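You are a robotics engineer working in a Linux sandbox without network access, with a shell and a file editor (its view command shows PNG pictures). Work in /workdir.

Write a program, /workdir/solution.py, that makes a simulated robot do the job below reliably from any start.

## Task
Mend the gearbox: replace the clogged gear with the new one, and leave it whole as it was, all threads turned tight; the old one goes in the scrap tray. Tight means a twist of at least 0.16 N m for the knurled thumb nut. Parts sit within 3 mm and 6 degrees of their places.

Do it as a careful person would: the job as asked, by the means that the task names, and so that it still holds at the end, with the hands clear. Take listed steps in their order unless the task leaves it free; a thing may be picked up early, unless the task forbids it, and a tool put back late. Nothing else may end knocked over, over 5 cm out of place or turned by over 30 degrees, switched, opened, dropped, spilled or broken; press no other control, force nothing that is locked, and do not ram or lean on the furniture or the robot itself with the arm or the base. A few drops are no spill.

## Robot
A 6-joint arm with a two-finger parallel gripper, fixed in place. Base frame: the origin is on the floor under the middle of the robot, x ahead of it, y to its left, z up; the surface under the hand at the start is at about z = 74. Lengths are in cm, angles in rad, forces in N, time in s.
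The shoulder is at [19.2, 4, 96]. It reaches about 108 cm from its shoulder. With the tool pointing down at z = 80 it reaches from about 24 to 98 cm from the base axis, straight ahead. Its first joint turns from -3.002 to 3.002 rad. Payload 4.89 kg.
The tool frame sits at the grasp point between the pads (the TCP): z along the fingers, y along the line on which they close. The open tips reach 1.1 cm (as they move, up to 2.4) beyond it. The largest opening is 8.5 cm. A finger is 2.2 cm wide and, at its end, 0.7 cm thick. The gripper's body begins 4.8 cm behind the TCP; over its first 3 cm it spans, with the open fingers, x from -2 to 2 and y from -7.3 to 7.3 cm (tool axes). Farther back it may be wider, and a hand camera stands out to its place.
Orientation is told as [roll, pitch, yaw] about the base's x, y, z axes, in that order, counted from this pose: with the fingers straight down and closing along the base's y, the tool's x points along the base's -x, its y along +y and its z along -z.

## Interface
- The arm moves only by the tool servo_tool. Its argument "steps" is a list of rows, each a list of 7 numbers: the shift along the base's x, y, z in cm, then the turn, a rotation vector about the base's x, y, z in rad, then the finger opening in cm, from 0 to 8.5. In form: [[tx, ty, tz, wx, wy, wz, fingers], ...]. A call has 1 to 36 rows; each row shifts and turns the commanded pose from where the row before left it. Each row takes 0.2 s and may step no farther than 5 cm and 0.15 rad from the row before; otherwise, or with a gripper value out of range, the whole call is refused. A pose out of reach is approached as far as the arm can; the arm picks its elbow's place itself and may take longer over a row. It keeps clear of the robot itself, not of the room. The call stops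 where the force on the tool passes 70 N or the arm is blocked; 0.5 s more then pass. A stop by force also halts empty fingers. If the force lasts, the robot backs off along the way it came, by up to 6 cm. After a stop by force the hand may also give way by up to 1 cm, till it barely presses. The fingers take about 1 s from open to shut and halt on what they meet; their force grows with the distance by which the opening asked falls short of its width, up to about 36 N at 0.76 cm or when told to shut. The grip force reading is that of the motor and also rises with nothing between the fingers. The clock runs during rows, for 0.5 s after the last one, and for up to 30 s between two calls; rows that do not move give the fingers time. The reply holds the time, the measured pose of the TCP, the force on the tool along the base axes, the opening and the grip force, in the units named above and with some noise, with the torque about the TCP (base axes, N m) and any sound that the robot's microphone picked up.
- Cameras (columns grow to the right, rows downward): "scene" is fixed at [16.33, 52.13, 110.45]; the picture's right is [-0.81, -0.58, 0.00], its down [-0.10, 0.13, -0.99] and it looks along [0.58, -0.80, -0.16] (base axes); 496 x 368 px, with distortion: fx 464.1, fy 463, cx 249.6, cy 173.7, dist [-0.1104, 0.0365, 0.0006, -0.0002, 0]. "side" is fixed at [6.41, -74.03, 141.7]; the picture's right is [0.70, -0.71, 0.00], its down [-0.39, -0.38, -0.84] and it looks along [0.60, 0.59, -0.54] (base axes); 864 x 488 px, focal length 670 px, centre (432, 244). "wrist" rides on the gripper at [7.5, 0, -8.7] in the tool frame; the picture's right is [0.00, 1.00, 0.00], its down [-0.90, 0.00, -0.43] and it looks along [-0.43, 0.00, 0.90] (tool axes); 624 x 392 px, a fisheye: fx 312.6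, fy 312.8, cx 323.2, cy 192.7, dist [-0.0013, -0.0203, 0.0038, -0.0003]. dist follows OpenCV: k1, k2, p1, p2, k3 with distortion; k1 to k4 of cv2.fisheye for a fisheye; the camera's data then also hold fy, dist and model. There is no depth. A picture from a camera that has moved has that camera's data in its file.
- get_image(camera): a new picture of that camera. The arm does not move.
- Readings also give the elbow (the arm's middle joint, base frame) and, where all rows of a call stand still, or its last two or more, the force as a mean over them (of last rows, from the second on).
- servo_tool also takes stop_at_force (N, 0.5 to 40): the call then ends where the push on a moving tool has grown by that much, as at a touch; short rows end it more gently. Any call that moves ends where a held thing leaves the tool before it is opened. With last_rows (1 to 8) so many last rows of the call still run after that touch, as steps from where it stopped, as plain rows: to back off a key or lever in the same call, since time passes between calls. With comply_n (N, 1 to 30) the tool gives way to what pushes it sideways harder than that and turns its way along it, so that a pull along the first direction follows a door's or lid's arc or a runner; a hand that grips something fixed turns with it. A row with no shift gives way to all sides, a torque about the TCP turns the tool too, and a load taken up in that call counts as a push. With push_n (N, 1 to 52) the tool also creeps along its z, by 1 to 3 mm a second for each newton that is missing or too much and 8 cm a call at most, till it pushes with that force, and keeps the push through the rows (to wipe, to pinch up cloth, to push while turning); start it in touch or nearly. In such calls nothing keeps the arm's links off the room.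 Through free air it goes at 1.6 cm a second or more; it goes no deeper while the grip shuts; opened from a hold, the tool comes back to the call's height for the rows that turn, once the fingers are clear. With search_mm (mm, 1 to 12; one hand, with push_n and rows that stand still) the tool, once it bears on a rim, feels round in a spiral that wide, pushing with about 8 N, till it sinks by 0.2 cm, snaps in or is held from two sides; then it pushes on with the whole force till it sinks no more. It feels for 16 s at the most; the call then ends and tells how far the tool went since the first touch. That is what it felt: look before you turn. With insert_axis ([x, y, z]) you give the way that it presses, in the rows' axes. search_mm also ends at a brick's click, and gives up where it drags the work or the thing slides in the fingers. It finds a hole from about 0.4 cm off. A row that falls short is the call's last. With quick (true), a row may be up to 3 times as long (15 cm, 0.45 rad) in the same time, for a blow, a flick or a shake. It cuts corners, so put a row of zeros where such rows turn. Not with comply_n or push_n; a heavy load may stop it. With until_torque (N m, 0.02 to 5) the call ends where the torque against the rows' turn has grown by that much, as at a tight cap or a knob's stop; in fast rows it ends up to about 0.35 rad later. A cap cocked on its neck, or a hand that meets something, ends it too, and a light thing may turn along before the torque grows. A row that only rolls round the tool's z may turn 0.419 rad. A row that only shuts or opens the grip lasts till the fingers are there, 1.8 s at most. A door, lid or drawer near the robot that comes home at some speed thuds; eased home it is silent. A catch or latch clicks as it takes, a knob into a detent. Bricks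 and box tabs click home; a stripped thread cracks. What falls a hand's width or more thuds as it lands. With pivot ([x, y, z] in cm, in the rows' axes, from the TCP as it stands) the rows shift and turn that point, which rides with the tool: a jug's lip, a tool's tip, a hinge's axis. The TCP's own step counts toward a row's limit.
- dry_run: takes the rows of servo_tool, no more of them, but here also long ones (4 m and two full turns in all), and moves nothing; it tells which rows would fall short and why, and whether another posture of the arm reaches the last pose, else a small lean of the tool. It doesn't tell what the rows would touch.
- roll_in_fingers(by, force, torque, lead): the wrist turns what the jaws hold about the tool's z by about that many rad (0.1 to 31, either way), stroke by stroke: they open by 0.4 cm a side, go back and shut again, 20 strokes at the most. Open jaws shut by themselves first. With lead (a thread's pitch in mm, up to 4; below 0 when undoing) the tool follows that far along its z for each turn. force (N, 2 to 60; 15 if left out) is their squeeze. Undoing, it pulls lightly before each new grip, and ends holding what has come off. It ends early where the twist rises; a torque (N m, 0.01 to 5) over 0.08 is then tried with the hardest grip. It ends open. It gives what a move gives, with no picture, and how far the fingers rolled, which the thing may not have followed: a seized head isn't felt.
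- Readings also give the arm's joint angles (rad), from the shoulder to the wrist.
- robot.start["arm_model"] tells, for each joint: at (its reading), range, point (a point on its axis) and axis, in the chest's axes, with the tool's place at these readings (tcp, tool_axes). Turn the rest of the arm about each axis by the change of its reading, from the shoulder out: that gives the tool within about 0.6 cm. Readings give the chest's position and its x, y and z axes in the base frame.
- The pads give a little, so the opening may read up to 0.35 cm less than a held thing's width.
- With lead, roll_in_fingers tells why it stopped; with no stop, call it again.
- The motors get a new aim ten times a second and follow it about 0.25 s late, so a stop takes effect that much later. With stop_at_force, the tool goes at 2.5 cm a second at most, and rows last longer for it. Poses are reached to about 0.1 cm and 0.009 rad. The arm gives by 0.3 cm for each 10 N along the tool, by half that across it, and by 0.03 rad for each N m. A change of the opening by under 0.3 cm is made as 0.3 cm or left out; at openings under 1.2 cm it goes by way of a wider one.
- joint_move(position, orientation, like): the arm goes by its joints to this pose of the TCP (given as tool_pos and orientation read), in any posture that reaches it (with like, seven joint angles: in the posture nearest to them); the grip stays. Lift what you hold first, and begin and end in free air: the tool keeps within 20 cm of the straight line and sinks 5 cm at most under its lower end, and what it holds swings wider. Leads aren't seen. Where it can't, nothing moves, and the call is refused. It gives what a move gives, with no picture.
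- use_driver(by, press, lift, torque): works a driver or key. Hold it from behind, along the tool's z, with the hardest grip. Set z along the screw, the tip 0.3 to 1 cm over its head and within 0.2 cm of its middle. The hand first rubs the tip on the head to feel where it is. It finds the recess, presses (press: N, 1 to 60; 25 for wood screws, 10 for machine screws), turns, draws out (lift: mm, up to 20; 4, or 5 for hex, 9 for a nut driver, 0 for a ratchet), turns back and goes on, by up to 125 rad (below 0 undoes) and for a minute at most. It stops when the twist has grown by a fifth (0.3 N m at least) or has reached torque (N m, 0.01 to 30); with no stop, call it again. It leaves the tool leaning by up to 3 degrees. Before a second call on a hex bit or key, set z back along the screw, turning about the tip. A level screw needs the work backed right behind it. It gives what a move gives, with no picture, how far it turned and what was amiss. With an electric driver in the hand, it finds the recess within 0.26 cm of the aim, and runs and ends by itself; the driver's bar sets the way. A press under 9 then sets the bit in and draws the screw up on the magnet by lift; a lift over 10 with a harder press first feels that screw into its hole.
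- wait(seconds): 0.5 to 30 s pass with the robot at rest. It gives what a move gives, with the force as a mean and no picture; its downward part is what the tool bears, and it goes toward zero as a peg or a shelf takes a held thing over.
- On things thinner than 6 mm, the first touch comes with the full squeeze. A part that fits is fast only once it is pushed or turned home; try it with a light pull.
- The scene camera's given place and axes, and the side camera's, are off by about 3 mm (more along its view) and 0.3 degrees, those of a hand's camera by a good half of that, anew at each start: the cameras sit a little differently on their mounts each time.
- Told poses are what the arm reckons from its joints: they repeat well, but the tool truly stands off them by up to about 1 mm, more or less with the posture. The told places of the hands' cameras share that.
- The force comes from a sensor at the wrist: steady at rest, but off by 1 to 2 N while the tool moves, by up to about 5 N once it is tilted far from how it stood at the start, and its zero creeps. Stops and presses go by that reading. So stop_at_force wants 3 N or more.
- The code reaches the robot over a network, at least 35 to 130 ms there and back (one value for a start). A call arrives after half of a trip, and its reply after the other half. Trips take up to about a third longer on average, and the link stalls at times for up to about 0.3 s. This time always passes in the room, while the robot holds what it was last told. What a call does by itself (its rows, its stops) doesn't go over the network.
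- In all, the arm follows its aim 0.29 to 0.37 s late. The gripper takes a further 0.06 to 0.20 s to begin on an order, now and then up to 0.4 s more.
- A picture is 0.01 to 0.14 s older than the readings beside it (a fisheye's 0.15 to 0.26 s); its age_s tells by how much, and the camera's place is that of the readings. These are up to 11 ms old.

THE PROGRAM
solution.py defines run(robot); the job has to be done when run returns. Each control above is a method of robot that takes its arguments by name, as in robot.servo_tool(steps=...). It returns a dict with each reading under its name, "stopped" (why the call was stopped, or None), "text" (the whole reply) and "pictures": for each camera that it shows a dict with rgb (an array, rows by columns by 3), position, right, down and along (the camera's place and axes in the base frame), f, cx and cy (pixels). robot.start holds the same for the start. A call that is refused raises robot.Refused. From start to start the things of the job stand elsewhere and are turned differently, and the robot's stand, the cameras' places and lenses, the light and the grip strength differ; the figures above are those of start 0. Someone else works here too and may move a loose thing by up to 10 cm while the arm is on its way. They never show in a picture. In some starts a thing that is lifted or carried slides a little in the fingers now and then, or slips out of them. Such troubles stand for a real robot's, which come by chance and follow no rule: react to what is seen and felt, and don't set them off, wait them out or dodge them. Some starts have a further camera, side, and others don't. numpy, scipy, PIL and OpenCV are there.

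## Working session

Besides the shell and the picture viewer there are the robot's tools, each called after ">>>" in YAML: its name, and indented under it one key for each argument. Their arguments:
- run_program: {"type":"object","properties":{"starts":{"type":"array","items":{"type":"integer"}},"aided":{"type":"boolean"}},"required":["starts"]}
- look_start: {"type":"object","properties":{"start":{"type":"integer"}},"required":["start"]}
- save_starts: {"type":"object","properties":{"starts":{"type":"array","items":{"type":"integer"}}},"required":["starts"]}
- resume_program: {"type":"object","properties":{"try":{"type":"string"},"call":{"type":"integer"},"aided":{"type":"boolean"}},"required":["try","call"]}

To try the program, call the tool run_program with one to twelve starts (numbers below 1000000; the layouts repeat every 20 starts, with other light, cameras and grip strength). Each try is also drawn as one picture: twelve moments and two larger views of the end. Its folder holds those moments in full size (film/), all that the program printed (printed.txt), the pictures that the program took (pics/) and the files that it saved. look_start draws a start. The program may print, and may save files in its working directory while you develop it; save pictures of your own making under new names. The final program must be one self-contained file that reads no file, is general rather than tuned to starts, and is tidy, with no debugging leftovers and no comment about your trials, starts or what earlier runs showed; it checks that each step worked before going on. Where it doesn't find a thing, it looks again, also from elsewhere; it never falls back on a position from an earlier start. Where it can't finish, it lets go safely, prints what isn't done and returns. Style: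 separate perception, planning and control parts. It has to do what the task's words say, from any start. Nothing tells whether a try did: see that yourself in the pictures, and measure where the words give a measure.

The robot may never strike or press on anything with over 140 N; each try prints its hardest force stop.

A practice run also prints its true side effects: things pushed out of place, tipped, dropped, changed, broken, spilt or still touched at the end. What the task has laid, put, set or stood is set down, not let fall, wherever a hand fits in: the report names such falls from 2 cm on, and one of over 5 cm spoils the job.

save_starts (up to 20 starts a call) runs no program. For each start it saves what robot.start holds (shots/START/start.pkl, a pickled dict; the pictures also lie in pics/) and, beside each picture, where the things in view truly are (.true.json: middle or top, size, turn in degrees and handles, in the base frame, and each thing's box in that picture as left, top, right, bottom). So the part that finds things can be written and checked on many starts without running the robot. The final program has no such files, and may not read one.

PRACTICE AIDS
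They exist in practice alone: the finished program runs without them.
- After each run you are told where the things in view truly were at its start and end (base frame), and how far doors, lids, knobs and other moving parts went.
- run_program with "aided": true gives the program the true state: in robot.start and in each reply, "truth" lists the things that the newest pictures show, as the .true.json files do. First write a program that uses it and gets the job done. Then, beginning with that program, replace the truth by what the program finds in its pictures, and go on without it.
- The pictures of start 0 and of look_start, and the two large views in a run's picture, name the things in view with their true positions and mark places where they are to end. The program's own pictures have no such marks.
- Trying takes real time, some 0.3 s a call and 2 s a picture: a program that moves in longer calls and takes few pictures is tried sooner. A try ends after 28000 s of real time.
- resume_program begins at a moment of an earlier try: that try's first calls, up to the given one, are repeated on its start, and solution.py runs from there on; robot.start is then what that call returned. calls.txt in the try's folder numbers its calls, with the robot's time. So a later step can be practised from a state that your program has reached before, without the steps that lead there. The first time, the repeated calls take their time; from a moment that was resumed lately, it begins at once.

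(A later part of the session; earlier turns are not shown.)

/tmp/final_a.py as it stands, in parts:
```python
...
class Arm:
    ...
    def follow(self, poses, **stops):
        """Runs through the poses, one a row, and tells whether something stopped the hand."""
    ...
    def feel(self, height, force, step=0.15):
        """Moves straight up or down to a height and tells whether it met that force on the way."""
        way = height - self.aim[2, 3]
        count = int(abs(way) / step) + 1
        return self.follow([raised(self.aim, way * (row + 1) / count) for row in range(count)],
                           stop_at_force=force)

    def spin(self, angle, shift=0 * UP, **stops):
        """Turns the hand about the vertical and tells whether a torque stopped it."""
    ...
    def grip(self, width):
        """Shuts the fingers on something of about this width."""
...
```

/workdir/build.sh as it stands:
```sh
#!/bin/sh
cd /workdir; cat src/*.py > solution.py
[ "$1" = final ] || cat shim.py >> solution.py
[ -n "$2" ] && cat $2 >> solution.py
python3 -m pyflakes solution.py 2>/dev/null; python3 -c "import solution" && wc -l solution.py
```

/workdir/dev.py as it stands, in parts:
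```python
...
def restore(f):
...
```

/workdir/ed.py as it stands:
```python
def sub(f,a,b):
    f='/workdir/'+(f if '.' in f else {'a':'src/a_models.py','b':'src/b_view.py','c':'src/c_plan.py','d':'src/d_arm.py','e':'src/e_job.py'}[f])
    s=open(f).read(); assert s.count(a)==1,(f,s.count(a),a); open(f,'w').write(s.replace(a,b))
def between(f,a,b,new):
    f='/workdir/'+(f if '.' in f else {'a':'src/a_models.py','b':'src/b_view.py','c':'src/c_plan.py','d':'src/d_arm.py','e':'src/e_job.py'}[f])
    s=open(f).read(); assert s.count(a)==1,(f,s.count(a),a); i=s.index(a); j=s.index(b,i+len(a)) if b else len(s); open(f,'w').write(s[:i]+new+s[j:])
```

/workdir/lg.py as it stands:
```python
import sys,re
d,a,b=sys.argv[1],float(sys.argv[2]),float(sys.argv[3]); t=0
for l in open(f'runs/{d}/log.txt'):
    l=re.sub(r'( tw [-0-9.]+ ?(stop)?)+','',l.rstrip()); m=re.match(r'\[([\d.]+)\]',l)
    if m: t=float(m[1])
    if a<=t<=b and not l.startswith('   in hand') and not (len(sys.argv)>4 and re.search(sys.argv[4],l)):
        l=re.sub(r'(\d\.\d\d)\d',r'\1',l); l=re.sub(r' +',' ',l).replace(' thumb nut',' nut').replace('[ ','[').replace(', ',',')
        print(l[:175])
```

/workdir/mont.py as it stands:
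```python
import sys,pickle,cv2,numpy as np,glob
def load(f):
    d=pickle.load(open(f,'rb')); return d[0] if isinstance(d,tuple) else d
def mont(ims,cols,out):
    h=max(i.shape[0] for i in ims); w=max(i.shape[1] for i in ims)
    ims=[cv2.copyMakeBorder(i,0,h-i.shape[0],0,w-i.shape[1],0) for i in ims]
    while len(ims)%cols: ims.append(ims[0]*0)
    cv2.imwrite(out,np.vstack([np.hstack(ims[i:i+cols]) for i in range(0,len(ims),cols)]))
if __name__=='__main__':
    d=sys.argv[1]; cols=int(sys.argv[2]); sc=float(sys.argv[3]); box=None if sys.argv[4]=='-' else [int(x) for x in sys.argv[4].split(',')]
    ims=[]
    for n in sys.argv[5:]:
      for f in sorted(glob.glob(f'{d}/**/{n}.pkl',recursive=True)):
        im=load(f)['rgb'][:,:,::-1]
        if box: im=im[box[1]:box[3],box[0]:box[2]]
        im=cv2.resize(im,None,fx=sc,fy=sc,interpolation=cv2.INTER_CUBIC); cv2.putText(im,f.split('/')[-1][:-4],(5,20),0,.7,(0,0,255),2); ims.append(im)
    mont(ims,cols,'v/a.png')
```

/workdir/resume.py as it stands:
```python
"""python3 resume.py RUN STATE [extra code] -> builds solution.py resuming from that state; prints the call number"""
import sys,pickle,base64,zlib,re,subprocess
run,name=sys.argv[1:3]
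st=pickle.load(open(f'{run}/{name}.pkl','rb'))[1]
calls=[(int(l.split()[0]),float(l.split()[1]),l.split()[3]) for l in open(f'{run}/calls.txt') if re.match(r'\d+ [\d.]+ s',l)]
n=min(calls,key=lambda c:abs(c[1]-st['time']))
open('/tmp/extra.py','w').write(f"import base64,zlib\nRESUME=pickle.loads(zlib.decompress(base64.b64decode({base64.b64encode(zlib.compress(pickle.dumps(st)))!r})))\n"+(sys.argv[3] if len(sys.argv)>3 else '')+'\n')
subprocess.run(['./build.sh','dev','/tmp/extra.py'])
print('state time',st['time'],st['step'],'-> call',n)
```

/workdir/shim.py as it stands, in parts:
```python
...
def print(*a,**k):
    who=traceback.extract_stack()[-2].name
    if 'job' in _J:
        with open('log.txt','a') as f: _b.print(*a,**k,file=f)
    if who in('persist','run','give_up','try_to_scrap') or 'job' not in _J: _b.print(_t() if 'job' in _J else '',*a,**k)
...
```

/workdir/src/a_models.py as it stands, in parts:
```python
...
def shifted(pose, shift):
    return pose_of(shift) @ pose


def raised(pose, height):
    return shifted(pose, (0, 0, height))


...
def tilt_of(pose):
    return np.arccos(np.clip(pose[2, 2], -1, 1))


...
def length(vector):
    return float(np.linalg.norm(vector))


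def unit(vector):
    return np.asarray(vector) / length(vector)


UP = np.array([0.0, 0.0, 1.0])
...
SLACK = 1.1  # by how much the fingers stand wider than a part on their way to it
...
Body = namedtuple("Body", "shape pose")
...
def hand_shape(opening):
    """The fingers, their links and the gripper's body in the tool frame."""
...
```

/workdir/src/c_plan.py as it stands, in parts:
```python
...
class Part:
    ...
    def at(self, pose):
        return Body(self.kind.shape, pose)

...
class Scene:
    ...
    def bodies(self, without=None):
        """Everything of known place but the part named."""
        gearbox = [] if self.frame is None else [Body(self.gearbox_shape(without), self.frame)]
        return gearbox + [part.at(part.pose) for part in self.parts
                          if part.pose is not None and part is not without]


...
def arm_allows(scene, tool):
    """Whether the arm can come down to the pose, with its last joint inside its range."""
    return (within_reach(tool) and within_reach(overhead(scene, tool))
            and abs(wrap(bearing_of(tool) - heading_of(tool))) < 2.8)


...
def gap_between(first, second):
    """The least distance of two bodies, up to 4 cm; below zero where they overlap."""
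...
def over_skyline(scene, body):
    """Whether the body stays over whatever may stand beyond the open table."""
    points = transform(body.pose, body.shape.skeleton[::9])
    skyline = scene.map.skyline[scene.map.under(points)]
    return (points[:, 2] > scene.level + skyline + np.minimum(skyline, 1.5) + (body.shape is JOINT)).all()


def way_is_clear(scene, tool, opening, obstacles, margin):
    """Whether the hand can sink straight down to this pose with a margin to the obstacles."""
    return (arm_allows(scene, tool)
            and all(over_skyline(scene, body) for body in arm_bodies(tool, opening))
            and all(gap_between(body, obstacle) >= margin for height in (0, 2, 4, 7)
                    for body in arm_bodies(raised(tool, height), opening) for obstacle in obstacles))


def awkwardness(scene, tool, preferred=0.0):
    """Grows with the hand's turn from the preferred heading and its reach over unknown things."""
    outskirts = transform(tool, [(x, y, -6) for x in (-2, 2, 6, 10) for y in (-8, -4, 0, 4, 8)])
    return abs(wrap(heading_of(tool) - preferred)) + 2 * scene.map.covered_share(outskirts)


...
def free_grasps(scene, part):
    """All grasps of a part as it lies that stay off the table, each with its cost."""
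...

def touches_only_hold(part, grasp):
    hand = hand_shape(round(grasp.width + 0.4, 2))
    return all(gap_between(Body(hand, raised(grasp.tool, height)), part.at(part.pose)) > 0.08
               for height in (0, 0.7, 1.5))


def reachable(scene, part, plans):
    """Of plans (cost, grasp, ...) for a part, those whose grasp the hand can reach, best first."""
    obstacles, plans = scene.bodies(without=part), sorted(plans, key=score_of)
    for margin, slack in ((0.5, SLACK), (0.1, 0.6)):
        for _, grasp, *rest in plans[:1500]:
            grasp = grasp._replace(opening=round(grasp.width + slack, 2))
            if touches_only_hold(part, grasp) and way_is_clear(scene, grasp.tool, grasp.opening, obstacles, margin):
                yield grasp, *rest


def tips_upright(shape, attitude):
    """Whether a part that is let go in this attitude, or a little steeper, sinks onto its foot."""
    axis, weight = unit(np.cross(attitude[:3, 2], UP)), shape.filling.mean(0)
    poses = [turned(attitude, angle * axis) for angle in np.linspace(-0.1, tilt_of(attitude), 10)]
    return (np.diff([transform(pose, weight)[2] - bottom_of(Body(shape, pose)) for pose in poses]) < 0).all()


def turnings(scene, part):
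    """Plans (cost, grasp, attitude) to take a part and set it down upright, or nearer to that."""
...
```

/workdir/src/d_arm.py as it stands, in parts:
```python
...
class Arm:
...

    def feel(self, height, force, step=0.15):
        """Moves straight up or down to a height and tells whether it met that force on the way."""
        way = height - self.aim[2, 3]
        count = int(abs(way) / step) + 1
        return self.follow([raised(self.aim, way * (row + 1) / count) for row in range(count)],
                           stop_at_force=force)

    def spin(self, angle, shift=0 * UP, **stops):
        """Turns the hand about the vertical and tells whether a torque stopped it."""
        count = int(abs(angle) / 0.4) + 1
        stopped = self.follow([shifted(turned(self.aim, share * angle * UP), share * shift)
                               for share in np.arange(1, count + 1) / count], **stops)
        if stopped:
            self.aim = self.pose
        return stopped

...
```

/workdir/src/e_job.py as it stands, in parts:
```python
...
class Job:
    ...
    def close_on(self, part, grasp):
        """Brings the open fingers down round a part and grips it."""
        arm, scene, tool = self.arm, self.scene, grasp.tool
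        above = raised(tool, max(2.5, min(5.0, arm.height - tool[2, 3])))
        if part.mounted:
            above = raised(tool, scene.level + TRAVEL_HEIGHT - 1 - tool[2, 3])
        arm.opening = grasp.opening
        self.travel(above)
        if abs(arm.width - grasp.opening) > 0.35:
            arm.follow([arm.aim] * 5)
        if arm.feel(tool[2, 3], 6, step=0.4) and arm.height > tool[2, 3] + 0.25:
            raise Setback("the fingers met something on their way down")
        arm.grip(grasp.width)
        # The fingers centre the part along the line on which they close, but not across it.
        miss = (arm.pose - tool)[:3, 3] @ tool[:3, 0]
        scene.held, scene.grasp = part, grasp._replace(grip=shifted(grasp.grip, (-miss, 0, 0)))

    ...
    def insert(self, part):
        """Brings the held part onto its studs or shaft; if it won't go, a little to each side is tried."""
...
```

```bash
cd /workdir && python3 lg.py 037_start78 700 800 | cut -c1-200 | head -32
```

```text
[704.7] grip 1.77 35.9 miss [-0.01 0.04 0.03 ]
scrap the clogged gear: it slipped out of the fingers
[708.3] DROP clogged gear at [62.98,-9.92,86.49] stopped in row 8: the held thing left the tool; the commanded pose is now the measured one ,1.0,0.0],[0.0,0.0,1.0]] stopped in
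[709.6] == s04 scrap the clogged gear
 p14 confirm: d [-0.07 -0.05 0. ] w [0. -0.00 -0.00] e 0.96 c 0.99
[715.2] located scrap tray [68.99 -39.91 75.48] yaw 0.00 tilt 0.00 [([69.0,-40.0,74.4],-90.0,None),([69.0,-40.0,75.5],-90.0,0)]
 p15 on_seat clogged gear: d [0.04 0.03 -0.00] w [0.00 -0.00 0. ] e 0.90 c 0.74 [([63.0,-10.0,80.5],-93.0,0)]
scrap the clogged gear: it lies on its seat
[720.4] == s05 scrap the clogged gear
[728.5] grip 1.8 36.1 miss [0.02 0.01 0.12 ]
scrap the clogged gear: it slipped out of the fingers
[736.1] DROP clogged gear at [66.52,-27.31,91.85] stopped in row 8: the held thing left the tool; the commanded pose is now the measured one [0.0,0.0,1.0]] heard: thud stopped
[737.6] == s06 scrap the clogged gear
 p17 confirm: d [0.01 0.01 0. ] w [-0. -0.00 -0. ] e 0.97 c 0.99
[739.9] located scrap tray [69.00 -39.90 75.48] yaw 0.00 tilt 0.00 [([69.0,-40.0,74.4],-90.0,None),([69.0,-40.0,75.5],-90.0,0)]
 p18 leads clogged gear: [[64.1,-21.7,74.7]] [([64.0,-21.7,74.9],-74.0,90)]
 p21 anyhow 3 views at [64.08 -21.71 74.71 ]: [64.01 -21.72 74.89] yaw -1.30 tilt 1.57 e 0.83 c 0.83 cpu 3
[766.9] located clogged gear [64.01 -21.72 74.89] yaw -1.29 tilt 1.57 [([64.0,-21.7,74.9],-74.0,90)]
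[782.5] grip 1.77 35.8 miss [0.01 0.02 0.04]
[783.8] free grasp clogged gear w 1.78 lean 0.0 heading 0.27 -> tilt 1.57 lean 0.0
 p22 confirm: d [-0.01 -0.02 0. ] w [-0. -0.00 0.00] e 0.95 c 0.99
[789.1] located scrap tray [68.99 -39.92 75.48] yaw 0.00 tilt 0.00 [([69.0,-40.0,74.4],-90.0,None),([69.0,-40.0,75.5],-90.0,0)]
[795.6] touch(3.5) at [69.04,-39.93,77.03] left 2.04 [-0.1,0.1,2.0]
 p23 confirm: d [0.04 0.00 0. ] w [-0. -0.00 -0.00] e 0.94 c 0.99
[799.4] located scrap tray [69.04 -39.92 75.48] yaw -0.00 tilt 0.00 [([69.0,-40.0,74.4],-90.0,None),([69.0,-40.0,75.5],-90.0,0)]
 p24 confirm: d [0.02 0.03 0. ] w [-0. 0. 0.00] e 0.51 c 0.90
 p24 spot clogged gear: [69.36 -39.89 74.01 ] yaw -0.00 tilt 0.00 e 0.71 c 0.88
 p25 leads clogged gear: [[69.0,-39.9,75.1]] [([69.0,-39.9,75.3],-90.0,90)]
 p28 anyhow 3 views at [69.37 -39.87 75.11 ]: [69.01 -39.89 75.30] yaw -1.58 tilt 1.55 e 0.82 c 0.90 cpu 3
```

```bash
cd /workdir && rm -rf /tmp/src_037; cp -r src /tmp/src_037; echo "INJECT=dict(p={'nut':.15,'bracket':.2,'cover':.2,'large gear':.35,'guide':.25,'clogged gear':.25,'new gear':.25},each=1,tilted=.3,seed=4)" > /tmp/extra.py; ./build.sh dev /tmp/extra.py; df -h /workdir | tail -1
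```

```text
2034 solution.py
/dev/vda        252G  8.1G   74G  10% /
```

>>> run_program:
  starts: [80,81,82,83,84,85,86,87,88,89,90,91]
  aided: true

```text
start 80: the program ran to its end; ended at 1685 s after 752 calls; force stops 0; side effects: none; picture: runs/038_start80/film.png
truly, at the start (base frame, cm): new gear middle [63.8, -30.4, 74.7], turned 106.0 degrees; filament guide middle [63.0, -15.7, 80.7], turned -90.0 degrees; large reduction gear middle [63.0, -15.0, 82.4], turned -90.0 degrees; gear cover middle [63.0, -15.0, 82.6], turned -90.0 degrees; bracket fan middle [63.0, -15.0, 84.4], turned -90.0 degrees; knurled thumb nut middle [58.8, -15.0, 85.2], turned -90.0 degrees; knurled thumb nut middle [67.2, -15.0, 85.2], turned -90.0 degrees; scrap tray top [69.0, -45.0, 74.4], turned -90.0 degrees
truly, at the end (base frame, cm): new gear middle [63.0, -15.0, 80.5], turned 168.0 degrees; filament guide middle [63.1, -15.7, 80.7], turned -90.0 degrees; large reduction gear middle [63.0, -15.0, 82.4], turned 1.0 degrees; gear cover middle [63.0, -14.9, 82.6], turned -90.0 degrees; bracket fan middle [63.0, -14.9, 84.4], turned -90.0 degrees; knurled thumb nut middle [58.8, -15.0, 85.2], turned -1.0 degrees; knurled thumb nut middle [67.2, -15.0, 85.2], turned -27.0 degrees; clogged gear middle [69.0, -44.9, 75.1], turned -150.0 degrees; scrap tray top [69.0, -45.0, 74.4], turned -90.0 degrees; scrap tray middle [69.0, -45.0, 75.5], turned -90.0 degrees
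[295.1] take off the fan bracket: injected
[359.9] take off the gear cover: injected
[544.5] take off the large gear: injected
[778.8] fit the filament guide: injected
[1079.1] fit the first thumb nut: injected
[1264.6] fit the first thumb nut: it slipped out of the fingers
[1685.2] The gearbox is mended.

start 81: the program ran to its end; ended at 1443 s after 654 calls; force stops 0; side effects: none; picture: runs/038_start81/film.png
truly, at the start (base frame, cm): new gear middle [66.8, -17.1, 74.7], turned -135.0 degrees; filament guide middle [58.0, -10.7, 80.7], turned -90.0 degrees; large reduction gear middle [58.0, -10.0, 82.4], turned -90.0 degrees; gear cover middle [58.0, -10.0, 82.6], turned -90.0 degrees; bracket fan middle [58.0, -10.0, 84.4], turned -90.0 degrees; knurled thumb nut middle [53.8, -10.0, 85.2], turned -90.0 degrees; knurled thumb nut middle [62.2, -10.0, 85.2], turned -90.0 degrees; scrap tray top [64.0, -40.0, 74.4], turned -90.0 degrees; scrap tray middle [64.0, -40.0, 75.5], turned -90.0 degrees
truly, at the end (base frame, cm): new gear middle [58.0, -9.9, 80.5], turned 72.0 degrees; filament guide middle [58.0, -10.8, 80.7], turned -90.0 degrees; large reduction gear middle [58.0, -10.0, 82.4], turned -35.0 degrees; gear cover middle [58.1, -10.0, 82.6], turned -90.0 degrees; bracket fan middle [58.0, -10.0, 84.4], turned -90.0 degrees; knurled thumb nut middle [53.8, -9.9, 85.2], turned -2.0 degrees; knurled thumb nut middle [62.2, -9.9, 85.2], turned 0.0 degrees; clogged gear middle [64.0, -39.9, 75.1], turned -150.0 degrees; scrap tray top [64.0, -40.0, 74.4], turned -90.0 degrees; scrap tray middle [64.0, -40.0, 75.5], turned -90.0 degrees; leaflet middle [81.6, -6.4, 87.3], turned -86.0 degrees
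[299.0] take off the fan bracket: injected
[301.5] take off the fan bracket: it lies on its seat
[316.5] take off the fan bracket: it slipped out of the fingers
[447.1] take off the filament guide: injected
[691.9] fit the new gear: injected
[858.2] fit the filament guide: it has shifted in the fingers
[945.0] fit the large gear: injected
[1119.9] fit the large gear: it has shifted in the fingers
[1442.7] The gearbox is mended.

start 82: the program ran to its end; ended at 1650 s after 745 calls; force stops 0; side effects: none; picture: runs/038_start82/film.png
truly, at the start (base frame, cm): new gear middle [79.8, -3.4, 74.7], turned 88.0 degrees; filament guide middle [63.0, -10.7, 80.7], turned -90.0 degrees; large reduction gear middle [63.0, -10.0, 82.4], turned -90.0 degrees; gear cover middle [63.0, -10.0, 82.6], turned -90.0 degrees; bracket fan middle [63.0, -10.0, 84.4], turned -90.0 degrees; knurled thumb nut middle [58.8, -10.0, 85.2], turned -90.0 degrees; knurled thumb nut middle [67.2, -10.0, 85.2], turned -90.0 degrees; clogged gear middle [63.0, -10.0, 80.5], turned -90.0 degrees; scrap tray top [69.0, -40.0, 74.4], turned -90.0 degrees
truly, at the end (base frame, cm): new gear middle [63.0, -10.0, 80.5], turned -4.0 degrees; filament guide middle [63.1, -10.8, 80.7], turned -90.0 degrees; large reduction gear middle [63.0, -10.0, 82.4], turned -92.0 degrees; gear cover middle [63.0, -10.0, 82.6], turned -90.0 degrees; bracket fan middle [63.0, -10.0, 84.4], turned -90.0 degrees; knurled thumb nut middle [58.8, -10.0, 85.2], turned 3.0 degrees; knurled thumb nut middle [67.2, -10.0, 85.2], turned -73.0 degrees; clogged gear middle [71.1, -42.3, 75.1], turned -146.0 degrees; scrap tray top [69.0, -40.0, 74.4], turned -90.0 degrees; scrap tray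 middle [69.0, -40.0, 75.5], turned -90.0 degrees; leaflet middle [93.9, -16.4, 87.3], turned -95.0 degrees
[266.9] take off the first thumb nut: injected
[537.0] take off the large gear: injected
[539.3] take off the large gear: it lies on its seat
[625.6] scrap the clogged gear: it slipped out of the fingers
[684.6] fit the new gear: injected
[852.0] fit the filament guide: injected
[1036.1] fit the first thumb nut: it slipped out of the fingers
[1650.5] The gearbox is mended.

start 83: the program ran to its end; ended at 962 s after 399 calls; force stops 0; side effects: none; picture: runs/038_start83/film.png
truly, at the start (base frame, cm): new gear middle [62.0, -40.8, 74.7], turned -75.0 degrees; filament guide middle [53.0, -20.7, 80.7], turned -90.0 degrees; large reduction gear middle [53.0, -20.0, 82.4], turned -90.0 degrees; gear cover middle [53.0, -20.0, 82.6], turned -90.0 degrees; bracket fan middle [53.0, -20.0, 84.4], turned -90.0 degrees; knurled thumb nut middle [48.8, -20.0, 85.2], turned -90.0 degrees; knurled thumb nut middle [57.2, -20.0, 85.2], turned -90.0 degrees; scrap tray top [59.0, -50.0, 74.4], turned -90.0 degrees
truly, at the end (base frame, cm): new gear middle [62.0, -40.8, 74.7], turned -75.0 degrees; filament guide middle [53.0, -20.7, 80.7], turned -90.0 degrees; large reduction gear middle [53.0, -20.0, 82.4], turned -90.0 degrees; gear cover middle [51.6, -4.8, 75.4], turned -127.0 degrees; bracket fan middle [46.5, -35.5, 74.7], turned -90.0 degrees; knurled thumb nut middle [39.5, -26.6, 75.2], turned -85.0 degrees; knurled thumb nut middle [48.5, -5.0, 75.4], turned 111.0 degrees; scrap tray top [59.0, -50.0, 74.4], turned -90.0 degrees; leaflet middle [79.5, -12.0, 87.3], turned -98.0 degrees
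[268.8] take off the first thumb nut: injected
[527.3] take off the gear cover: injected
[595.1] take off the gear cover: it had to be drawn into the open first
[653.8] take off the gear cover: it had to be drawn into the open first
[714.8] take off the gear cover: it had to be drawn into the open first
[775.2] take off the gear cover: it had to be drawn into the open first
[836.0] take off the gear cover: it had to be drawn into the open first
[895.8] take off the gear cover: it had to be drawn into the open first
[956.3] take off the gear cover: it had to be drawn into the open first
[961.6] Stopped: no success in 8 attempts. Not done: take off the gear cover, take off the large gear, take off the filament guide, scrap the clogged gear, fit the new gear, fit the filament guide, fit the large gear, fit the gear cover, fit the fan bracket, fit the first thumb nut, fit the second thumb nut, see that the clogged gear is in the tray.

start 84: the program ran to its end; ended at 1430 s after 659 calls; force stops 0; side effects: none; picture: runs/038_start84/film.png
truly, at the start (base frame, cm): new gear middle [65.8, -13.9, 74.7], turned 37.0 degrees; filament guide middle [68.0, -25.7, 80.7], turned -90.0 degrees; large reduction gear middle [68.0, -25.0, 82.4], turned -90.0 degrees; gear cover middle [68.0, -25.0, 82.6], turned -90.0 degrees; bracket fan middle [68.0, -25.0, 84.4], turned -90.0 degrees; knurled thumb nut middle [63.8, -25.0, 85.2], turned -90.0 degrees; knurled thumb nut middle [72.2, -25.0, 85.2], turned -90.0 degrees; scrap tray top [74.0, -55.0, 74.4], turned -90.0 degrees
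truly, at the end (base frame, cm): new gear middle [68.0, -25.0, 80.5], turned -35.0 degrees; filament guide middle [68.1, -25.7, 80.7], turned -90.0 degrees; large reduction gear middle [68.0, -25.0, 82.4], turned -89.0 degrees; gear cover middle [68.0, -25.0, 82.6], turned -90.0 degrees; bracket fan middle [68.0, -25.0, 84.4], turned -90.0 degrees; knurled thumb nut middle [63.8, -24.9, 85.2], turned 137.0 degrees; knurled thumb nut middle [72.2, -24.9, 85.2], turned 63.0 degrees; clogged gear middle [74.1, -55.0, 75.1], turned -139.0 degrees; scrap tray top [74.0, -55.0, 74.4], turned -90.0 degrees; scrap tray middle [74.0, -55.0, 75.5], turned -90.0 degrees
[157.3] take off the second thumb nut: injected
[536.2] take off the gear cover: injected
[601.6] take off the large gear: injected
[604.0] take off the large gear: it lies on its seat
[692.9] scrap the clogged gear: injected
[702.4] scrap the clogged gear: it lies on its seat
[763.0] fit the new gear: injected
[950.7] fit the fan bracket: injected
[1036.8] fit the first thumb nut: injected
[1429.8] The gearbox is mended.

start 85: the program ran to its end; ended at 1685 s after 732 calls; force stops 0; side effects: none; picture: runs/038_start85/film.png
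truly, at the start (base frame, cm): new gear middle [61.5, -27.2, 74.7], turned 172.0 degrees; filament guide middle [63.0, -15.7, 80.7], turned -90.0 degrees; large reduction gear middle [63.0, -15.0, 82.4], turned -90.0 degrees; gear cover middle [63.0, -15.0, 82.6], turned -90.0 degrees; bracket fan middle [63.0, -15.0, 84.4], turned -90.0 degrees; knurled thumb nut middle [58.8, -15.0, 85.2], turned -90.0 degrees; knurled thumb nut middle [67.2, -15.0, 85.2], turned -90.0 degrees; scrap tray top [69.0, -45.0, 74.4], turned -90.0 degrees; leaflet middle [87.2, -22.1, 87.3], turned -94.0 degrees
truly, at the end (base frame, cm): new gear middle [63.0, -14.9, 80.5], turned -150.0 degrees; filament guide middle [63.0, -15.8, 80.7], turned -90.0 degrees; large reduction gear middle [63.0, -15.0, 82.4], turned 70.0 degrees; gear cover middle [63.0, -15.0, 82.6], turned 90.0 degrees; bracket fan middle [63.0, -14.9, 84.4], turned -90.0 degrees; knurled thumb nut middle [58.8, -14.9, 85.2], turned 157.0 degrees; knurled thumb nut middle [67.2, -14.9, 85.2], turned 3.0 degrees; clogged gear middle [69.0, -45.0, 75.1], turned 171.0 degrees; scrap tray top [69.0, -45.0, 74.4], turned -90.0 degrees; scrap tray middle [69.0, -45.0, 75.5], turned -90.0 degrees; leaflet middle [87.2, -22.1, 87.3], turned -94.0 degrees
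[161.0] take off the second thumb nut: injected
[473.5] take off the gear cover: it slipped out of the fingers
[560.0] take off the gear cover: injected
[749.4] take off the large gear: injected
[910.4] take off the filament guide: it slipped out of the fingers
[984.1] scrap the clogged gear: injected
[1074.3] fit the new gear: injected
[1163.7] fit the filament guide: it slipped out of the fingers
[1389.8] fit the fan bracket: injected
[1684.7] The gearbox is mended.

start 86: the program ran to its end; ended at 1561 s after 678 calls; force stops 0; side effects: none; picture: runs/038_start86/film.png
truly, at the start (base frame, cm): new gear middle [55.5, -0.1, 74.7], turned 24.0 degrees; filament guide middle [58.0, -10.7, 80.7], turned -90.0 degrees; large reduction gear middle [58.0, -10.0, 82.4], turned -90.0 degrees; gear cover middle [58.0, -10.0, 82.6], turned -90.0 degrees; bracket fan middle [58.0, -10.0, 84.4], turned -90.0 degrees; knurled thumb nut middle [53.8, -10.0, 85.2], turned -90.0 degrees; knurled thumb nut middle [62.2, -10.0, 85.2], turned -90.0 degrees; clogged gear middle [58.0, -10.0, 80.5], turned -90.0 degrees; scrap tray top [64.0, -40.0, 74.4], turned -90.0 degrees
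truly, at the end (base frame, cm): new gear middle [58.0, -10.0, 80.5], turned 152.0 degrees; filament guide middle [58.0, -10.8, 80.7], turned -90.0 degrees; large reduction gear middle [58.0, -10.0, 82.4], turned -99.0 degrees; gear cover middle [58.0, -9.9, 82.6], turned -90.0 degrees; bracket fan middle [58.0, -9.9, 84.4], turned -90.0 degrees; knurled thumb nut middle [53.8, -9.9, 85.2], turned -7.0 degrees; knurled thumb nut middle [62.2, -9.9, 85.2], turned 4.0 degrees; clogged gear middle [64.0, -40.0, 75.1], turned -142.0 degrees; scrap tray top [64.0, -40.0, 74.4], turned -90.0 degrees; scrap tray middle [64.0, -40.0, 75.5], turned -90.0 degrees
[366.1] take off the large gear: injected
[369.4] take off the large gear: it lies on its seat
[426.9] take off the filament guide: injected
[507.5] take off the filament guide: it had to be drawn into the open first
[576.1] take off the filament guide: it had to be drawn into the open first
[645.2] take off the filament guide: it had to be drawn into the open first
[714.4] take off the filament guide: it had to be drawn into the open first
[929.0] scrap the clogged gear: injected
[938.6] scrap the clogged gear: it lies on its seat
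[1004.2] fit the new gear: injected
[1007.0] fit the new gear: it lies on its seat
[1136.3] fit the large gear: it slipped out of the fingers
[1263.0] fit the fan bracket: injected
[1560.8] The gearbox is mended.

start 87: the program ran to its end; ended at 1266 s after 574 calls; force stops 0; side effects: none; picture: runs/038_start87/film.png
truly, at the start (base frame, cm): new gear middle [69.7, -16.3, 74.7], turned 134.0 degrees; filament guide middle [73.0, -5.7, 80.7], turned -90.0 degrees; large reduction gear middle [73.0, -5.0, 82.4], turned -90.0 degrees; gear cover middle [73.0, -5.0, 82.6], turned -90.0 degrees; bracket fan middle [73.0, -5.0, 84.4], turned -90.0 degrees; knurled thumb nut middle [68.8, -5.0, 85.2], turned -90.0 degrees; knurled thumb nut middle [77.2, -5.0, 85.2], turned -90.0 degrees; clogged gear middle [73.0, -5.0, 80.5], turned -90.0 degrees; scrap tray top [79.0, -35.0, 74.4], turned -90.0 degrees
truly, at the end (base frame, cm): new gear middle [73.0, -5.0, 80.5], turned -164.0 degrees; filament guide middle [73.0, -5.7, 80.7], turned -90.0 degrees; large reduction gear middle [73.0, -5.0, 82.4], turned -90.0 degrees; gear cover middle [73.0, -4.9, 82.6], turned -90.0 degrees; bracket fan middle [73.0, -5.0, 84.4], turned -90.0 degrees; knurled thumb nut middle [68.8, -4.9, 85.2], turned -171.0 degrees; knurled thumb nut middle [77.2, -4.9, 85.2], turned 6.0 degrees; clogged gear middle [79.0, -34.9, 75.1], turned -140.0 degrees; scrap tray top [79.0, -35.0, 74.4], turned -90.0 degrees; scrap tray middle [79.0, -34.9, 75.5], turned -90.0 degrees; leaflet middle [104.5, -6.4, 87.3], turned -74.0 degrees
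[154.5] take off the second thumb nut: it slipped out of the fingers
[228.1] take off the second thumb nut: injected
[541.9] take off the fan bracket: injected
[672.5] take off the filament guide: injected
[748.0] scrap the clogged gear: injected
[841.4] fit the filament guide: it has shifted in the fingers
[947.4] fit the gear cover: injected
[1265.8] The gearbox is mended.

start 88: the program ran to its end; ended at 1294 s after 592 calls; force stops 0; side effects: none; picture: runs/038_start88/film.png
truly, at the start (base frame, cm): new gear middle [56.9, 8.2, 74.7], turned 126.0 degrees; filament guide middle [63.0, -5.7, 80.7], turned -90.0 degrees; large reduction gear middle [63.0, -5.0, 82.4], turned -90.0 degrees; gear cover middle [63.0, -5.0, 82.6], turned -90.0 degrees; bracket fan middle [63.0, -5.0, 84.4], turned -90.0 degrees; knurled thumb nut middle [58.8, -5.0, 85.2], turned -90.0 degrees; knurled thumb nut middle [67.2, -5.0, 85.2], turned -90.0 degrees; scrap tray top [69.0, -35.0, 74.4], turned -90.0 degrees; leaflet middle [92.0, 5.2, 87.3], turned -99.0 degrees
truly, at the end (base frame, cm): new gear middle [63.0, -5.0, 80.5], turned -171.0 degrees; filament guide middle [63.0, -5.8, 80.7], turned -90.0 degrees; large reduction gear middle [63.0, -5.0, 82.4], turned -90.0 degrees; gear cover middle [63.0, -5.0, 82.6], turned -90.0 degrees; bracket fan middle [63.0, -5.0, 84.4], turned -90.0 degrees; knurled thumb nut middle [58.8, -5.0, 85.2], turned -134.0 degrees; knurled thumb nut middle [67.2, -5.0, 85.2], turned 42.0 degrees; clogged gear middle [67.0, -37.2, 75.1], turned -150.0 degrees; scrap tray top [69.0, -35.0, 74.4], turned -90.0 degrees; scrap tray middle [69.0, -35.0, 75.5], turned -90.0 degrees
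[357.7] take off the large gear: injected
[360.8] take off the large gear: it lies on its seat
[411.4] take off the filament guide: injected
[759.8] fit the gear cover: injected
[813.2] fit the gear cover: it slipped out of the fingers
[905.7] fit the fan bracket: injected
[1293.9] The gearbox is mended.

start 89: the program ran to its end; ended at 1366 s after 602 calls; force stops 0; side effects: none; picture: runs/038_start89/film.png
truly, at the start (base frame, cm): new gear middle [45.0, -9.5, 74.7], turned 93.0 degrees; filament guide middle [63.0, -15.7, 80.7], turned -90.0 degrees; large reduction gear middle [63.0, -15.0, 82.4], turned -90.0 degrees; gear cover middle [63.0, -15.0, 82.6], turned -90.0 degrees; bracket fan middle [63.0, -15.0, 84.4], turned -90.0 degrees; knurled thumb nut middle [58.8, -15.0, 85.2], turned -90.0 degrees; knurled thumb nut middle [67.2, -15.0, 85.2], turned -90.0 degrees; scrap tray top [69.0, -45.0, 74.4], turned -90.0 degrees
truly, at the end (base frame, cm): new gear middle [63.0, -15.0, 80.5], turned 163.0 degrees; filament guide middle [63.0, -15.7, 80.7], turned -90.0 degrees; large reduction gear middle [63.0, -15.0, 82.4], turned 57.0 degrees; gear cover middle [63.0, -15.0, 82.6], turned -90.0 degrees; bracket fan middle [63.0, -15.0, 84.4], turned -90.0 degrees; knurled thumb nut middle [58.8, -14.9, 85.2], turned -7.0 degrees; knurled thumb nut middle [67.2, -14.9, 85.2], turned -1.0 degrees; clogged gear middle [69.0, -45.0, 75.1], turned -136.0 degrees; scrap tray top [69.0, -45.0, 74.4], turned -90.0 degrees; scrap tray middle [69.0, -45.0, 75.5], turned -90.0 degrees; leaflet middle [95.9, -22.5, 87.3], turned -76.0 degrees
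[373.6] take off the large gear: injected
[575.4] scrap the clogged gear: injected
[585.0] scrap the clogged gear: it lies on its seat
[643.6] fit the new gear: injected
[735.5] fit the filament guide: injected
[1110.1] fit the first thumb nut: injected
[1365.5] The gearbox is mended.

start 90: the program ran to its end; ended at 1406 s after 623 calls; force stops 0; side effects: none; picture: runs/038_start90/film.png
truly, at the start (base frame, cm): new gear middle [83.9, -23.7, 74.7], turned 71.0 degrees; filament guide middle [73.0, -15.7, 80.7], turned -90.0 degrees; large reduction gear middle [73.0, -15.0, 82.4], turned -90.0 degrees; gear cover middle [73.0, -15.0, 82.6], turned -90.0 degrees; bracket fan middle [73.0, -15.0, 84.4], turned -90.0 degrees; knurled thumb nut middle [68.8, -15.0, 85.2], turned -90.0 degrees; knurled thumb nut middle [77.2, -15.0, 85.2], turned -90.0 degrees; scrap tray top [79.0, -45.0, 74.4], turned -90.0 degrees
truly, at the end (base frame, cm): new gear middle [73.0, -15.0, 80.5], turned 121.0 degrees; filament guide middle [73.0, -15.7, 80.7], turned -90.0 degrees; large reduction gear middle [73.0, -15.0, 82.4], turned -92.0 degrees; gear cover middle [73.0, -14.9, 82.6], turned -90.0 degrees; bracket fan middle [73.0, -14.9, 84.4], turned -90.0 degrees; knurled thumb nut middle [68.8, -14.9, 85.2], turned -3.0 degrees; knurled thumb nut middle [77.2, -14.9, 85.2], turned -37.0 degrees; clogged gear middle [79.1, -45.1, 75.1], turned -150.0 degrees; scrap tray top [79.0, -45.0, 74.4], turned -90.0 degrees; scrap tray middle [79.0, -45.0, 75.5], turned -90.0 degrees; leaflet middle [103.9, -15.4, 87.3], turned -82.0 degrees
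[346.9] take off the large gear: injected
[404.9] take off the filament guide: injected
[882.9] fit the first thumb nut: injected
[1406.3] The gearbox is mended.

start 91: the program ran to its end; ended at 1359 s after 600 calls; force stops 0; side effects: none; picture: runs/038_start91/film.png
truly, at the start (base frame, cm): new gear middle [52.4, -34.8, 74.7], turned -173.0 degrees; filament guide middle [58.0, -20.7, 80.7], turned -90.0 degrees; large reduction gear middle [58.0, -20.0, 82.4], turned -90.0 degrees; gear cover middle [58.0, -20.0, 82.6], turned -90.0 degrees; bracket fan middle [58.0, -20.0, 84.4], turned -90.0 degrees; knurled thumb nut middle [53.8, -20.0, 85.2], turned -90.0 degrees; knurled thumb nut middle [62.2, -20.0, 85.2], turned -90.0 degrees; scrap tray top [64.0, -50.0, 74.4], turned -90.0 degrees; leaflet middle [87.8, -29.4, 87.3], turned -72.0 degrees
truly, at the end (base frame, cm): new gear middle [58.0, -20.0, 80.5], turned -76.0 degrees; filament guide middle [58.0, -20.8, 80.7], turned -90.0 degrees; large reduction gear middle [58.0, -20.0, 82.4], turned -80.0 degrees; gear cover middle [58.1, -20.0, 82.6], turned -90.0 degrees; bracket fan middle [58.1, -20.0, 84.4], turned -90.0 degrees; knurled thumb nut middle [53.8, -20.0, 85.2], turned -2.0 degrees; knurled thumb nut middle [62.2, -20.0, 85.2], turned -87.0 degrees; clogged gear middle [63.9, -49.9, 75.1], turned -134.0 degrees; scrap tray top [64.0, -50.0, 74.4], turned -90.0 degrees; scrap tray middle [64.0, -50.0, 75.5], turned -90.0 degrees; leaflet middle [87.8, -29.4, 87.3], turned -72.0 degrees
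[303.2] take off the fan bracket: injected
[533.3] take off the large gear: injected
[629.3] scrap the clogged gear: injected
[639.1] scrap the clogged gear: it lies on its seat
[697.5] fit the new gear: injected
[788.8] fit the filament guide: injected
[1033.2] fit the first thumb nut: injected
[1359.3] The gearbox is mended.
```

```bash
cd /workdir && python3 lg.py 038_start83 520 720 | cut -c1-200 | head -22; echo; python3 lg.py 038_start86 420 800 | cut -c1-200 | head -32
```

```text
[527.3] DROP gear cover at [50.03,5.97,91.45] None z of: [3.14,-2.79] chest position: [0.0,-0.01,96.0] chest axes: [[1.0,0.0,0.0],[0.0,1.0,0.0],[0.0,0.0,1.0]]
[528.4] == s07 take off the gear cover
 p24 leads gear cover: [[50.5,-4.2,75.0]] [([50.2,-4.4,75.6],-127.0,25)]
 p27 anyhow 3 views at [49.12 -3.96 77.37]: [50.22 -4.39 75.56] yaw 2.51 tilt 0.45 e 0.93 c 0.99 cpu 22
 p27 anyhow 3 views at [48.52 -5.49 75.20]: None cpu 6
[554.5] located gear cover [50.22 -4.39 75.56] yaw 2.50 tilt 0.45 [([50.2,-4.4,75.6],-127.0,25)]
 p28 confirm: d [0.01 0.01 -0. ] w [0. 0.00 0.00] e 0.97 c 0.99
[581.8] located gear cover [50.24 -4.38 75.56] yaw 2.50 tilt 0.45 [([50.2,-4.4,75.6],-127.0,25)]
[587.5] touch(4) at [50.25,-4.37,79.51] left 1.94 [0.5,-0.1,1.4]
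take off the gear cover: it had to be drawn into the open first
[596.4] == s08 take off the gear cover
 p29 leads gear cover: [[50.6,-4.4,75.0]] [([50.4,-4.6,75.6],-126.0,25)]
 p32 anyhow 3 views at [50.39 -4.20 75.03 ]: [50.37 -4.64 75.54] yaw -0.63 tilt 0.45 e 0.96 c 0.99 cpu 11
[623.3] located gear cover [50.37 -4.64 75.54] yaw -0.63 tilt 0.45 [([50.4,-4.6,75.6],-126.0,25)]
 p33 confirm: d [0.04 -0.01 -0. ] w [0. 0. 0.] e 0.97 c 0.99
[640.6] located gear cover [50.41 -4.65 75.54] yaw -0.63 tilt 0.45 [([50.4,-4.6,75.6],-126.0,25)]
[646.3] touch(4) at [50.47,-4.64,79.52] left 1.97 [-0.6,-0.1,2.0]
take off the gear cover: it had to be drawn into the open first
[654.9] == s09 take off the gear cover
 p34 leads gear cover: [[50.8,-4.7,75.0]] [([50.5,-4.9,75.6],-126.0,25)]
 p37 anyhow 3 views at [50.58 -4.44 75.03 ]: [50.55 -4.89 75.55] yaw 2.52 tilt 0.45 e 0.91 c 0.99 cpu 28
[682.3] located gear cover [50.55 -4.89 75.55] yaw 2.51 tilt 0.45 [([50.5,-4.9,75.6],-126.0,25)]

[426.9] DROP filament guide at [50.07,-33.23,91.58] None s z of: [3.84,-2.09] chest position: [-0.0,0.0,96.0] chest axes: [[1.0,0.0,0.0],[0.0,1.0,0.0],[0.0,0.0,1.0]]
[428.1] == s10 take off the filament guide
 p17 leads filament guide: [[51.7,-25.5,76.3]] [([52.2,-24.9,76.1],78.0,134)]
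 p20 anyhow 3 views at [50.89 -25.20 76.98]: [52.04 -24.94 76.16 ] yaw -0.21 tilt 2.33 e 0.92 c 0.91 cpu 27
 p20 anyhow 3 views at [51.51 -23.53 75.21]: [52.12 -22.20 75.21] yaw -2.79 tilt 0.00 e 0.91 c 0.98 cpu 7
[454.2] located filament guide [52.04 -24.94 76.16 ] yaw -0.21 tilt 2.33 [([52.2,-24.9,76.1],78.0,134)]
 p21 confirm: d [0.02 0.01 -0. ] w [0. 0. 0.00] e 0.92 c 0.89
[492.8] located filament guide [52.06 -24.93 76.16 ] yaw -0.21 tilt 2.33 [([52.2,-24.9,76.1],78.0,134)]
[499.8] touch(4) at [52.08,-25.0,79.8] left 1.63 [-0.4,-0.1,-0.3]
take off the filament guide: it had to be drawn into the open first
[508.7] == s11 take off the filament guide
 p22 leads filament guide: [[52.2,-25.4,74.8]] [([52.2,-25.1,76.1],82.0,139)]
 p25 anyhow 3 views at [51.86 -25.39 74.84]: [52.07 -25.15 76.05] yaw -0.13 tilt 2.42 e 0.91 c 0.90 cpu 23
[536.3] located filament guide [52.07 -25.15 76.05] yaw -0.13 tilt 2.42 [([52.2,-25.1,76.1],82.0,139)]
 p26 confirm: d [0.04 0.01 -0. ] w [0. 0.00 -0. ] e 0.92 c 0.88
[562.4] located filament guide [52.11 -25.13 76.05] yaw -0.13 tilt 2.42 [([52.2,-25.1,76.1],82.0,139)]
[568.3] touch(4) at [52.09,-25.2,79.56] left 1.5 [-0.5,0.1,-0.4]
take off the filament guide: it had to be drawn into the open first
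[577.5] == s12 take off the filament guide
 p27 leads filament guide: [[52.2,-25.4,74.8]] [([52.2,-25.1,76.1],83.0,140)]
 p30 anyhow 3 views at [51.88 -25.39 74.84]: [52.09 -25.14 76.02] yaw -0.12 tilt 2.43 e 0.93 c 0.90 cpu 19
[605.4] located filament guide [52.09 -25.14 76.02] yaw -0.11 tilt 2.43 [([52.2,-25.1,76.1],83.0,140)]
 p31 confirm: d [0.04 0.01 -0. ] w [0. 0. -0.00] e 0.93 c 0.90
[631.4] located filament guide [52.14 -25.13 76.02] yaw -0.12 tilt 2.43 [([52.2,-25.1,76.1],83.0,140)]
[637.3] touch(4) at [52.18,-25.18,79.53] left 1.5 [-0.3,-0.1,-0.2]
take off the filament guide: it had to be drawn into the open first
[646.6] == s13 take off the filament guide
 p32 leads filament guide: [[52.2,-25.4,74.8]] [([52.2,-25.1,76.0],83.0,140)]
 p35 anyhow 3 views at [51.90 -25.42 74.84]: [52.08 -25.14 76.01] yaw -0.11 tilt 2.44 e 0.94 c 0.90 cpu 30
[674.6] located filament guide [52.08 -25.14 76.01] yaw -0.11 tilt 2.44 [([52.2,-25.1,76.0],83.0,140)]
 p36 confirm: d [0.03 0.01 -0. ] w [0. 0.00 -0. ] e 0.95 c 0.91
[699.8] located filament guide [52.12 -25.13 76.01] yaw -0.11 tilt 2.44 [([52.2,-25.1,76.0],83.0,140)]
```

```bash
cd /workdir && python3 - <<'E'
import sys; sys.path.insert(0,'/workdir')
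from dev import *
ims=[]
for d,ks in (('038_start83',(25,26,27)),('038_start86',(18,19,20))):
    for k in ks:
        s,v,st=restore(f'runs/{d}/p{k:03d}.pkl'); ims.append(np.ascontiguousarray(v.raw[40:330,120:520,::-1]).astype(np.uint8))
mont(ims,3,'v/a.png')
for d,k,name in (('038_start83',28,'gear cover'),('038_start86',21,'filament guide')):
    s,v,st=restore(f'runs/{d}/p{k:03d}.pkl'); q=[x for x in s.parts if x.name==name][0]
    print(d,s.frame[:3,3],[(o.name,o.middle) for o in s.parts if o.pose is not None])
    G=free_grasps(s,q); print(len(G),'free grasps; turnings',len(turnings(s,q)))
    import collections; C=collections.Counter()
    for c,g in G:
        g=g._replace(opening=round(g.width+.6,2)); C[(g.width,touches_only_hold(q,g),way_is_clear(s,g.tool,g.opening,s.bodies(without=q),.1))]+=1
    print(sorted(C.items()))
E
```

```text
038_start83 [ 52.996 -19.952  73.97 ] [('gear cover', array([50.226, -4.396, 75.562])), ('fan bracket', array([ 46.535, -35.471,  74.647])), ('second thumb nut', array([ 39.455, -26.552,  75.206])), ('new gear', array([ 62.08 , -40.698,  74.67 ])), ('scrap tray', array([ 59.086, -49.896,  75.445]))]
134 free grasps; turnings 134
[((2.72, False, False), 4), ((2.72, False, True), 72), ((5.4, False, False), 4), ((5.4, False, True), 54)]
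038_start86 [58.011 -9.949 73.98 ] [('filament guide', array([ 52.047, -24.943,  76.16 ])), ('large gear', array([54.984, 10.57 , 74.857])), ('gear cover', array([ 40.085, -21.01 ,  75.043])), ('fan bracket', array([44.025,  3.48 , 74.658])), ('first thumb nut', array([ 52.123, -22.202,  75.216])), ('second thumb nut', array([42.976, -9.99 , 75.216])), ('new gear', array([55.51 , -0.157, 74.68 ])), ('scrap tray', array([ 64.161, -39.875,  75.455]))]
184 free grasps; turnings 172
[((1.73, False, np.False_), 153), ((1.73, False, True), 31)]
```

View /workdir/v/a.png

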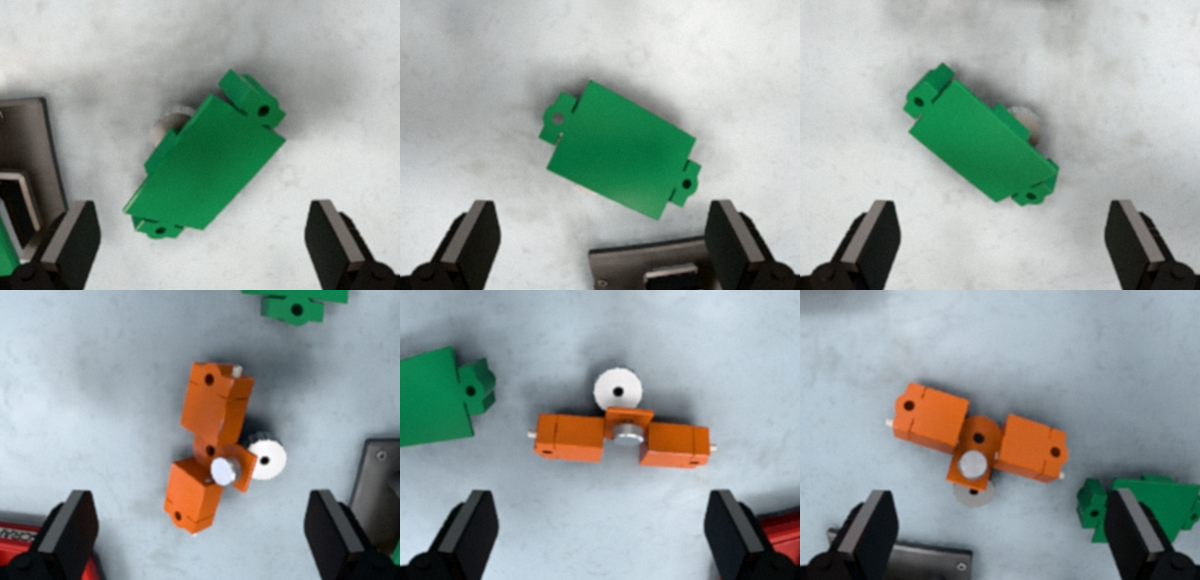

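```bash
cd /workdir && python3 - <<'E'
from ed import *
between('c','def way_is_clear(','def awkwardness(','''def along_pads(tool):
    """The steepest way up on which the pads don't move towards or away from what is between them."""
    return unit(UP - tool[2, 1] * tool[:3, 1])


def way_is_clear(scene, tool, opening, obstacles, margin, along=UP):
    """Whether the hand can sink to this pose, at the last along a line, with a margin to the obstacles."""
    way = [shifted(tool, shift) for shift in (0 * UP, 2 * along, 4 * along, 4 * along + 3 * UP)]
    return (arm_allows(scene, tool)
            and all(over_skyline(scene, body) for body in arm_bodies(tool, opening))
            and all(gap_between(body, obstacle) >= margin for pose in way
                    for body in arm_bodies(pose, opening) for obstacle in obstacles))


''')
between('c','def touches_only_hold(','def tips_upright(','''def touches_only_hold(part, grasp):
    hand, along = hand_shape(round(grasp.width + 0.4, 2)), along_pads(grasp.tool)
    return all(gap_between(Body(hand, shifted(grasp.tool, distance * along)), part.at(part.pose)) > 0.08
               for distance in (0, 0.7, 1.5))


def reachable(scene, part, plans):
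    """Of plans (cost, grasp, ...) for a part, those whose grasp the hand can reach, best first."""
    obstacles, plans = scene.bodies(without=part), sorted(plans, key=score_of)
    for margin, slack in ((0.5, SLACK), (0.1, 0.6)):
        for _, grasp, *rest in plans[:1500]:
            grasp = grasp._replace(opening=round(grasp.width + slack, 2))
            if (touches_only_hold(part, grasp)
                    and way_is_clear(scene, grasp.tool, grasp.opening, obstacles, margin, along_pads(grasp.tool))):
                yield grasp, *rest


''')
between('d','    def feel(self','    def spin(self','''    def feel(self, height, force, step=0.15, along=UP):
        """Moves up or down a line to a height and tells whether it met that force on the way."""
        way = (height - self.aim[2, 3]) / along[2] * along
        count = int(length(way) / step) + 1
        return self.follow([shifted(self.aim, way * (row + 1) / count) for row in range(count)],
                           stop_at_force=force)

''')
sub('e','''        arm, scene, tool = self.arm, self.scene, grasp.tool
        above = raised(tool, max(2.5, min(5.0, arm.height - tool[2, 3])))
''','''        arm, scene, tool, along = self.arm, self.scene, grasp.tool, along_pads(grasp.tool)
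        above = shifted(tool, np.clip(arm.height - tool[2, 3], 2.5, 5.0) * along)
''')
sub('e',"if arm.feel(tool[2, 3], 6, step=0.4) and arm.height","if arm.feel(tool[2, 3], 6, step=0.4, along=along) and arm.height")
E
python3 - <<'E'
import sys; sys.path.insert(0,'/workdir')
from dev import *
for d,k,name in (('038_start83',28,'gear cover'),('038_start86',21,'filament guide')):
    s,v,st=restore(f'runs/{d}/p{k:03d}.pkl'); q=[x for x in s.parts if x.name==name][0]
    t=time.time(); r=next(reachable(s,q,turnings(s,q)),None)
    print(r and (r[0].width,r[0].opening,r[0].tool[:3,1],r[0].tool[:3,2],r[0].grip[:3,3],tilt_of(r[1])),time.time()-t)
E
python3 resume.py runs/038_start83 s07 "MAX_STEPS=2"
```

```text
(5.4, 6.5, array([ 0.533,  0.724, -0.437]), array([-0.259, -0.352, -0.899]), array([0.007, 0.   , 3.207]), np.float64(0.0)) 0.06489086151123047
(1.73, 2.33, array([ 0.151,  0.713, -0.685]), array([ 0.116, -0.701, -0.703]), array([-3.029, -0.87 ,  3.506]), np.float64(0.7999999999999989)) 1.1127326488494873
2043 solution.py
state time 528.4 take off the gear cover -> call (236, 528.4, 'servo_tool')
```

>>> resume_program:
  try: "038_start83"
  call: 236
  aided: true

```text
start 83: the program ran to its end; ended at 712 s after 77 calls; force stops 0; side effects: none; picture: runs/039_start83/film.png
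truly, at the start (base frame, cm): new gear middle [62.0, -40.8, 74.7], turned -75.0 degrees; filament guide middle [53.0, -20.7, 80.7], turned -90.0 degrees; large reduction gear middle [53.0, -20.0, 82.4], turned -90.0 degrees; gear cover middle [53.0, -20.0, 82.6], turned -90.0 degrees; bracket fan middle [53.0, -20.0, 84.4], turned -90.0 degrees; knurled thumb nut middle [48.8, -20.0, 85.2], turned -90.0 degrees; knurled thumb nut middle [57.2, -20.0, 85.2], turned -90.0 degrees; scrap tray top [59.0, -50.0, 74.4], turned -90.0 degrees
truly, at the end (base frame, cm): new gear middle [62.0, -40.8, 74.7], turned -75.0 degrees; filament guide middle [53.0, -20.7, 80.7], turned -90.0 degrees; large reduction gear middle [50.0, 8.5, 74.9], turned -90.0 degrees; gear cover middle [42.5, -47.6, 75.1], turned -90.0 degrees; bracket fan middle [46.5, -35.5, 74.7], turned -90.0 degrees; knurled thumb nut middle [39.5, -26.6, 75.2], turned -85.0 degrees; knurled thumb nut middle [48.4, -5.3, 75.2], turned 112.0 degrees; clogged gear middle [53.0, -20.0, 80.5], turned -90.0 degrees; scrap tray top [59.0, -50.0, 74.4], turned -90.0 degrees; leaflet middle [79.5, -12.0, 87.3], turned -98.0 degrees
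[712.0] The gearbox is mended.
```

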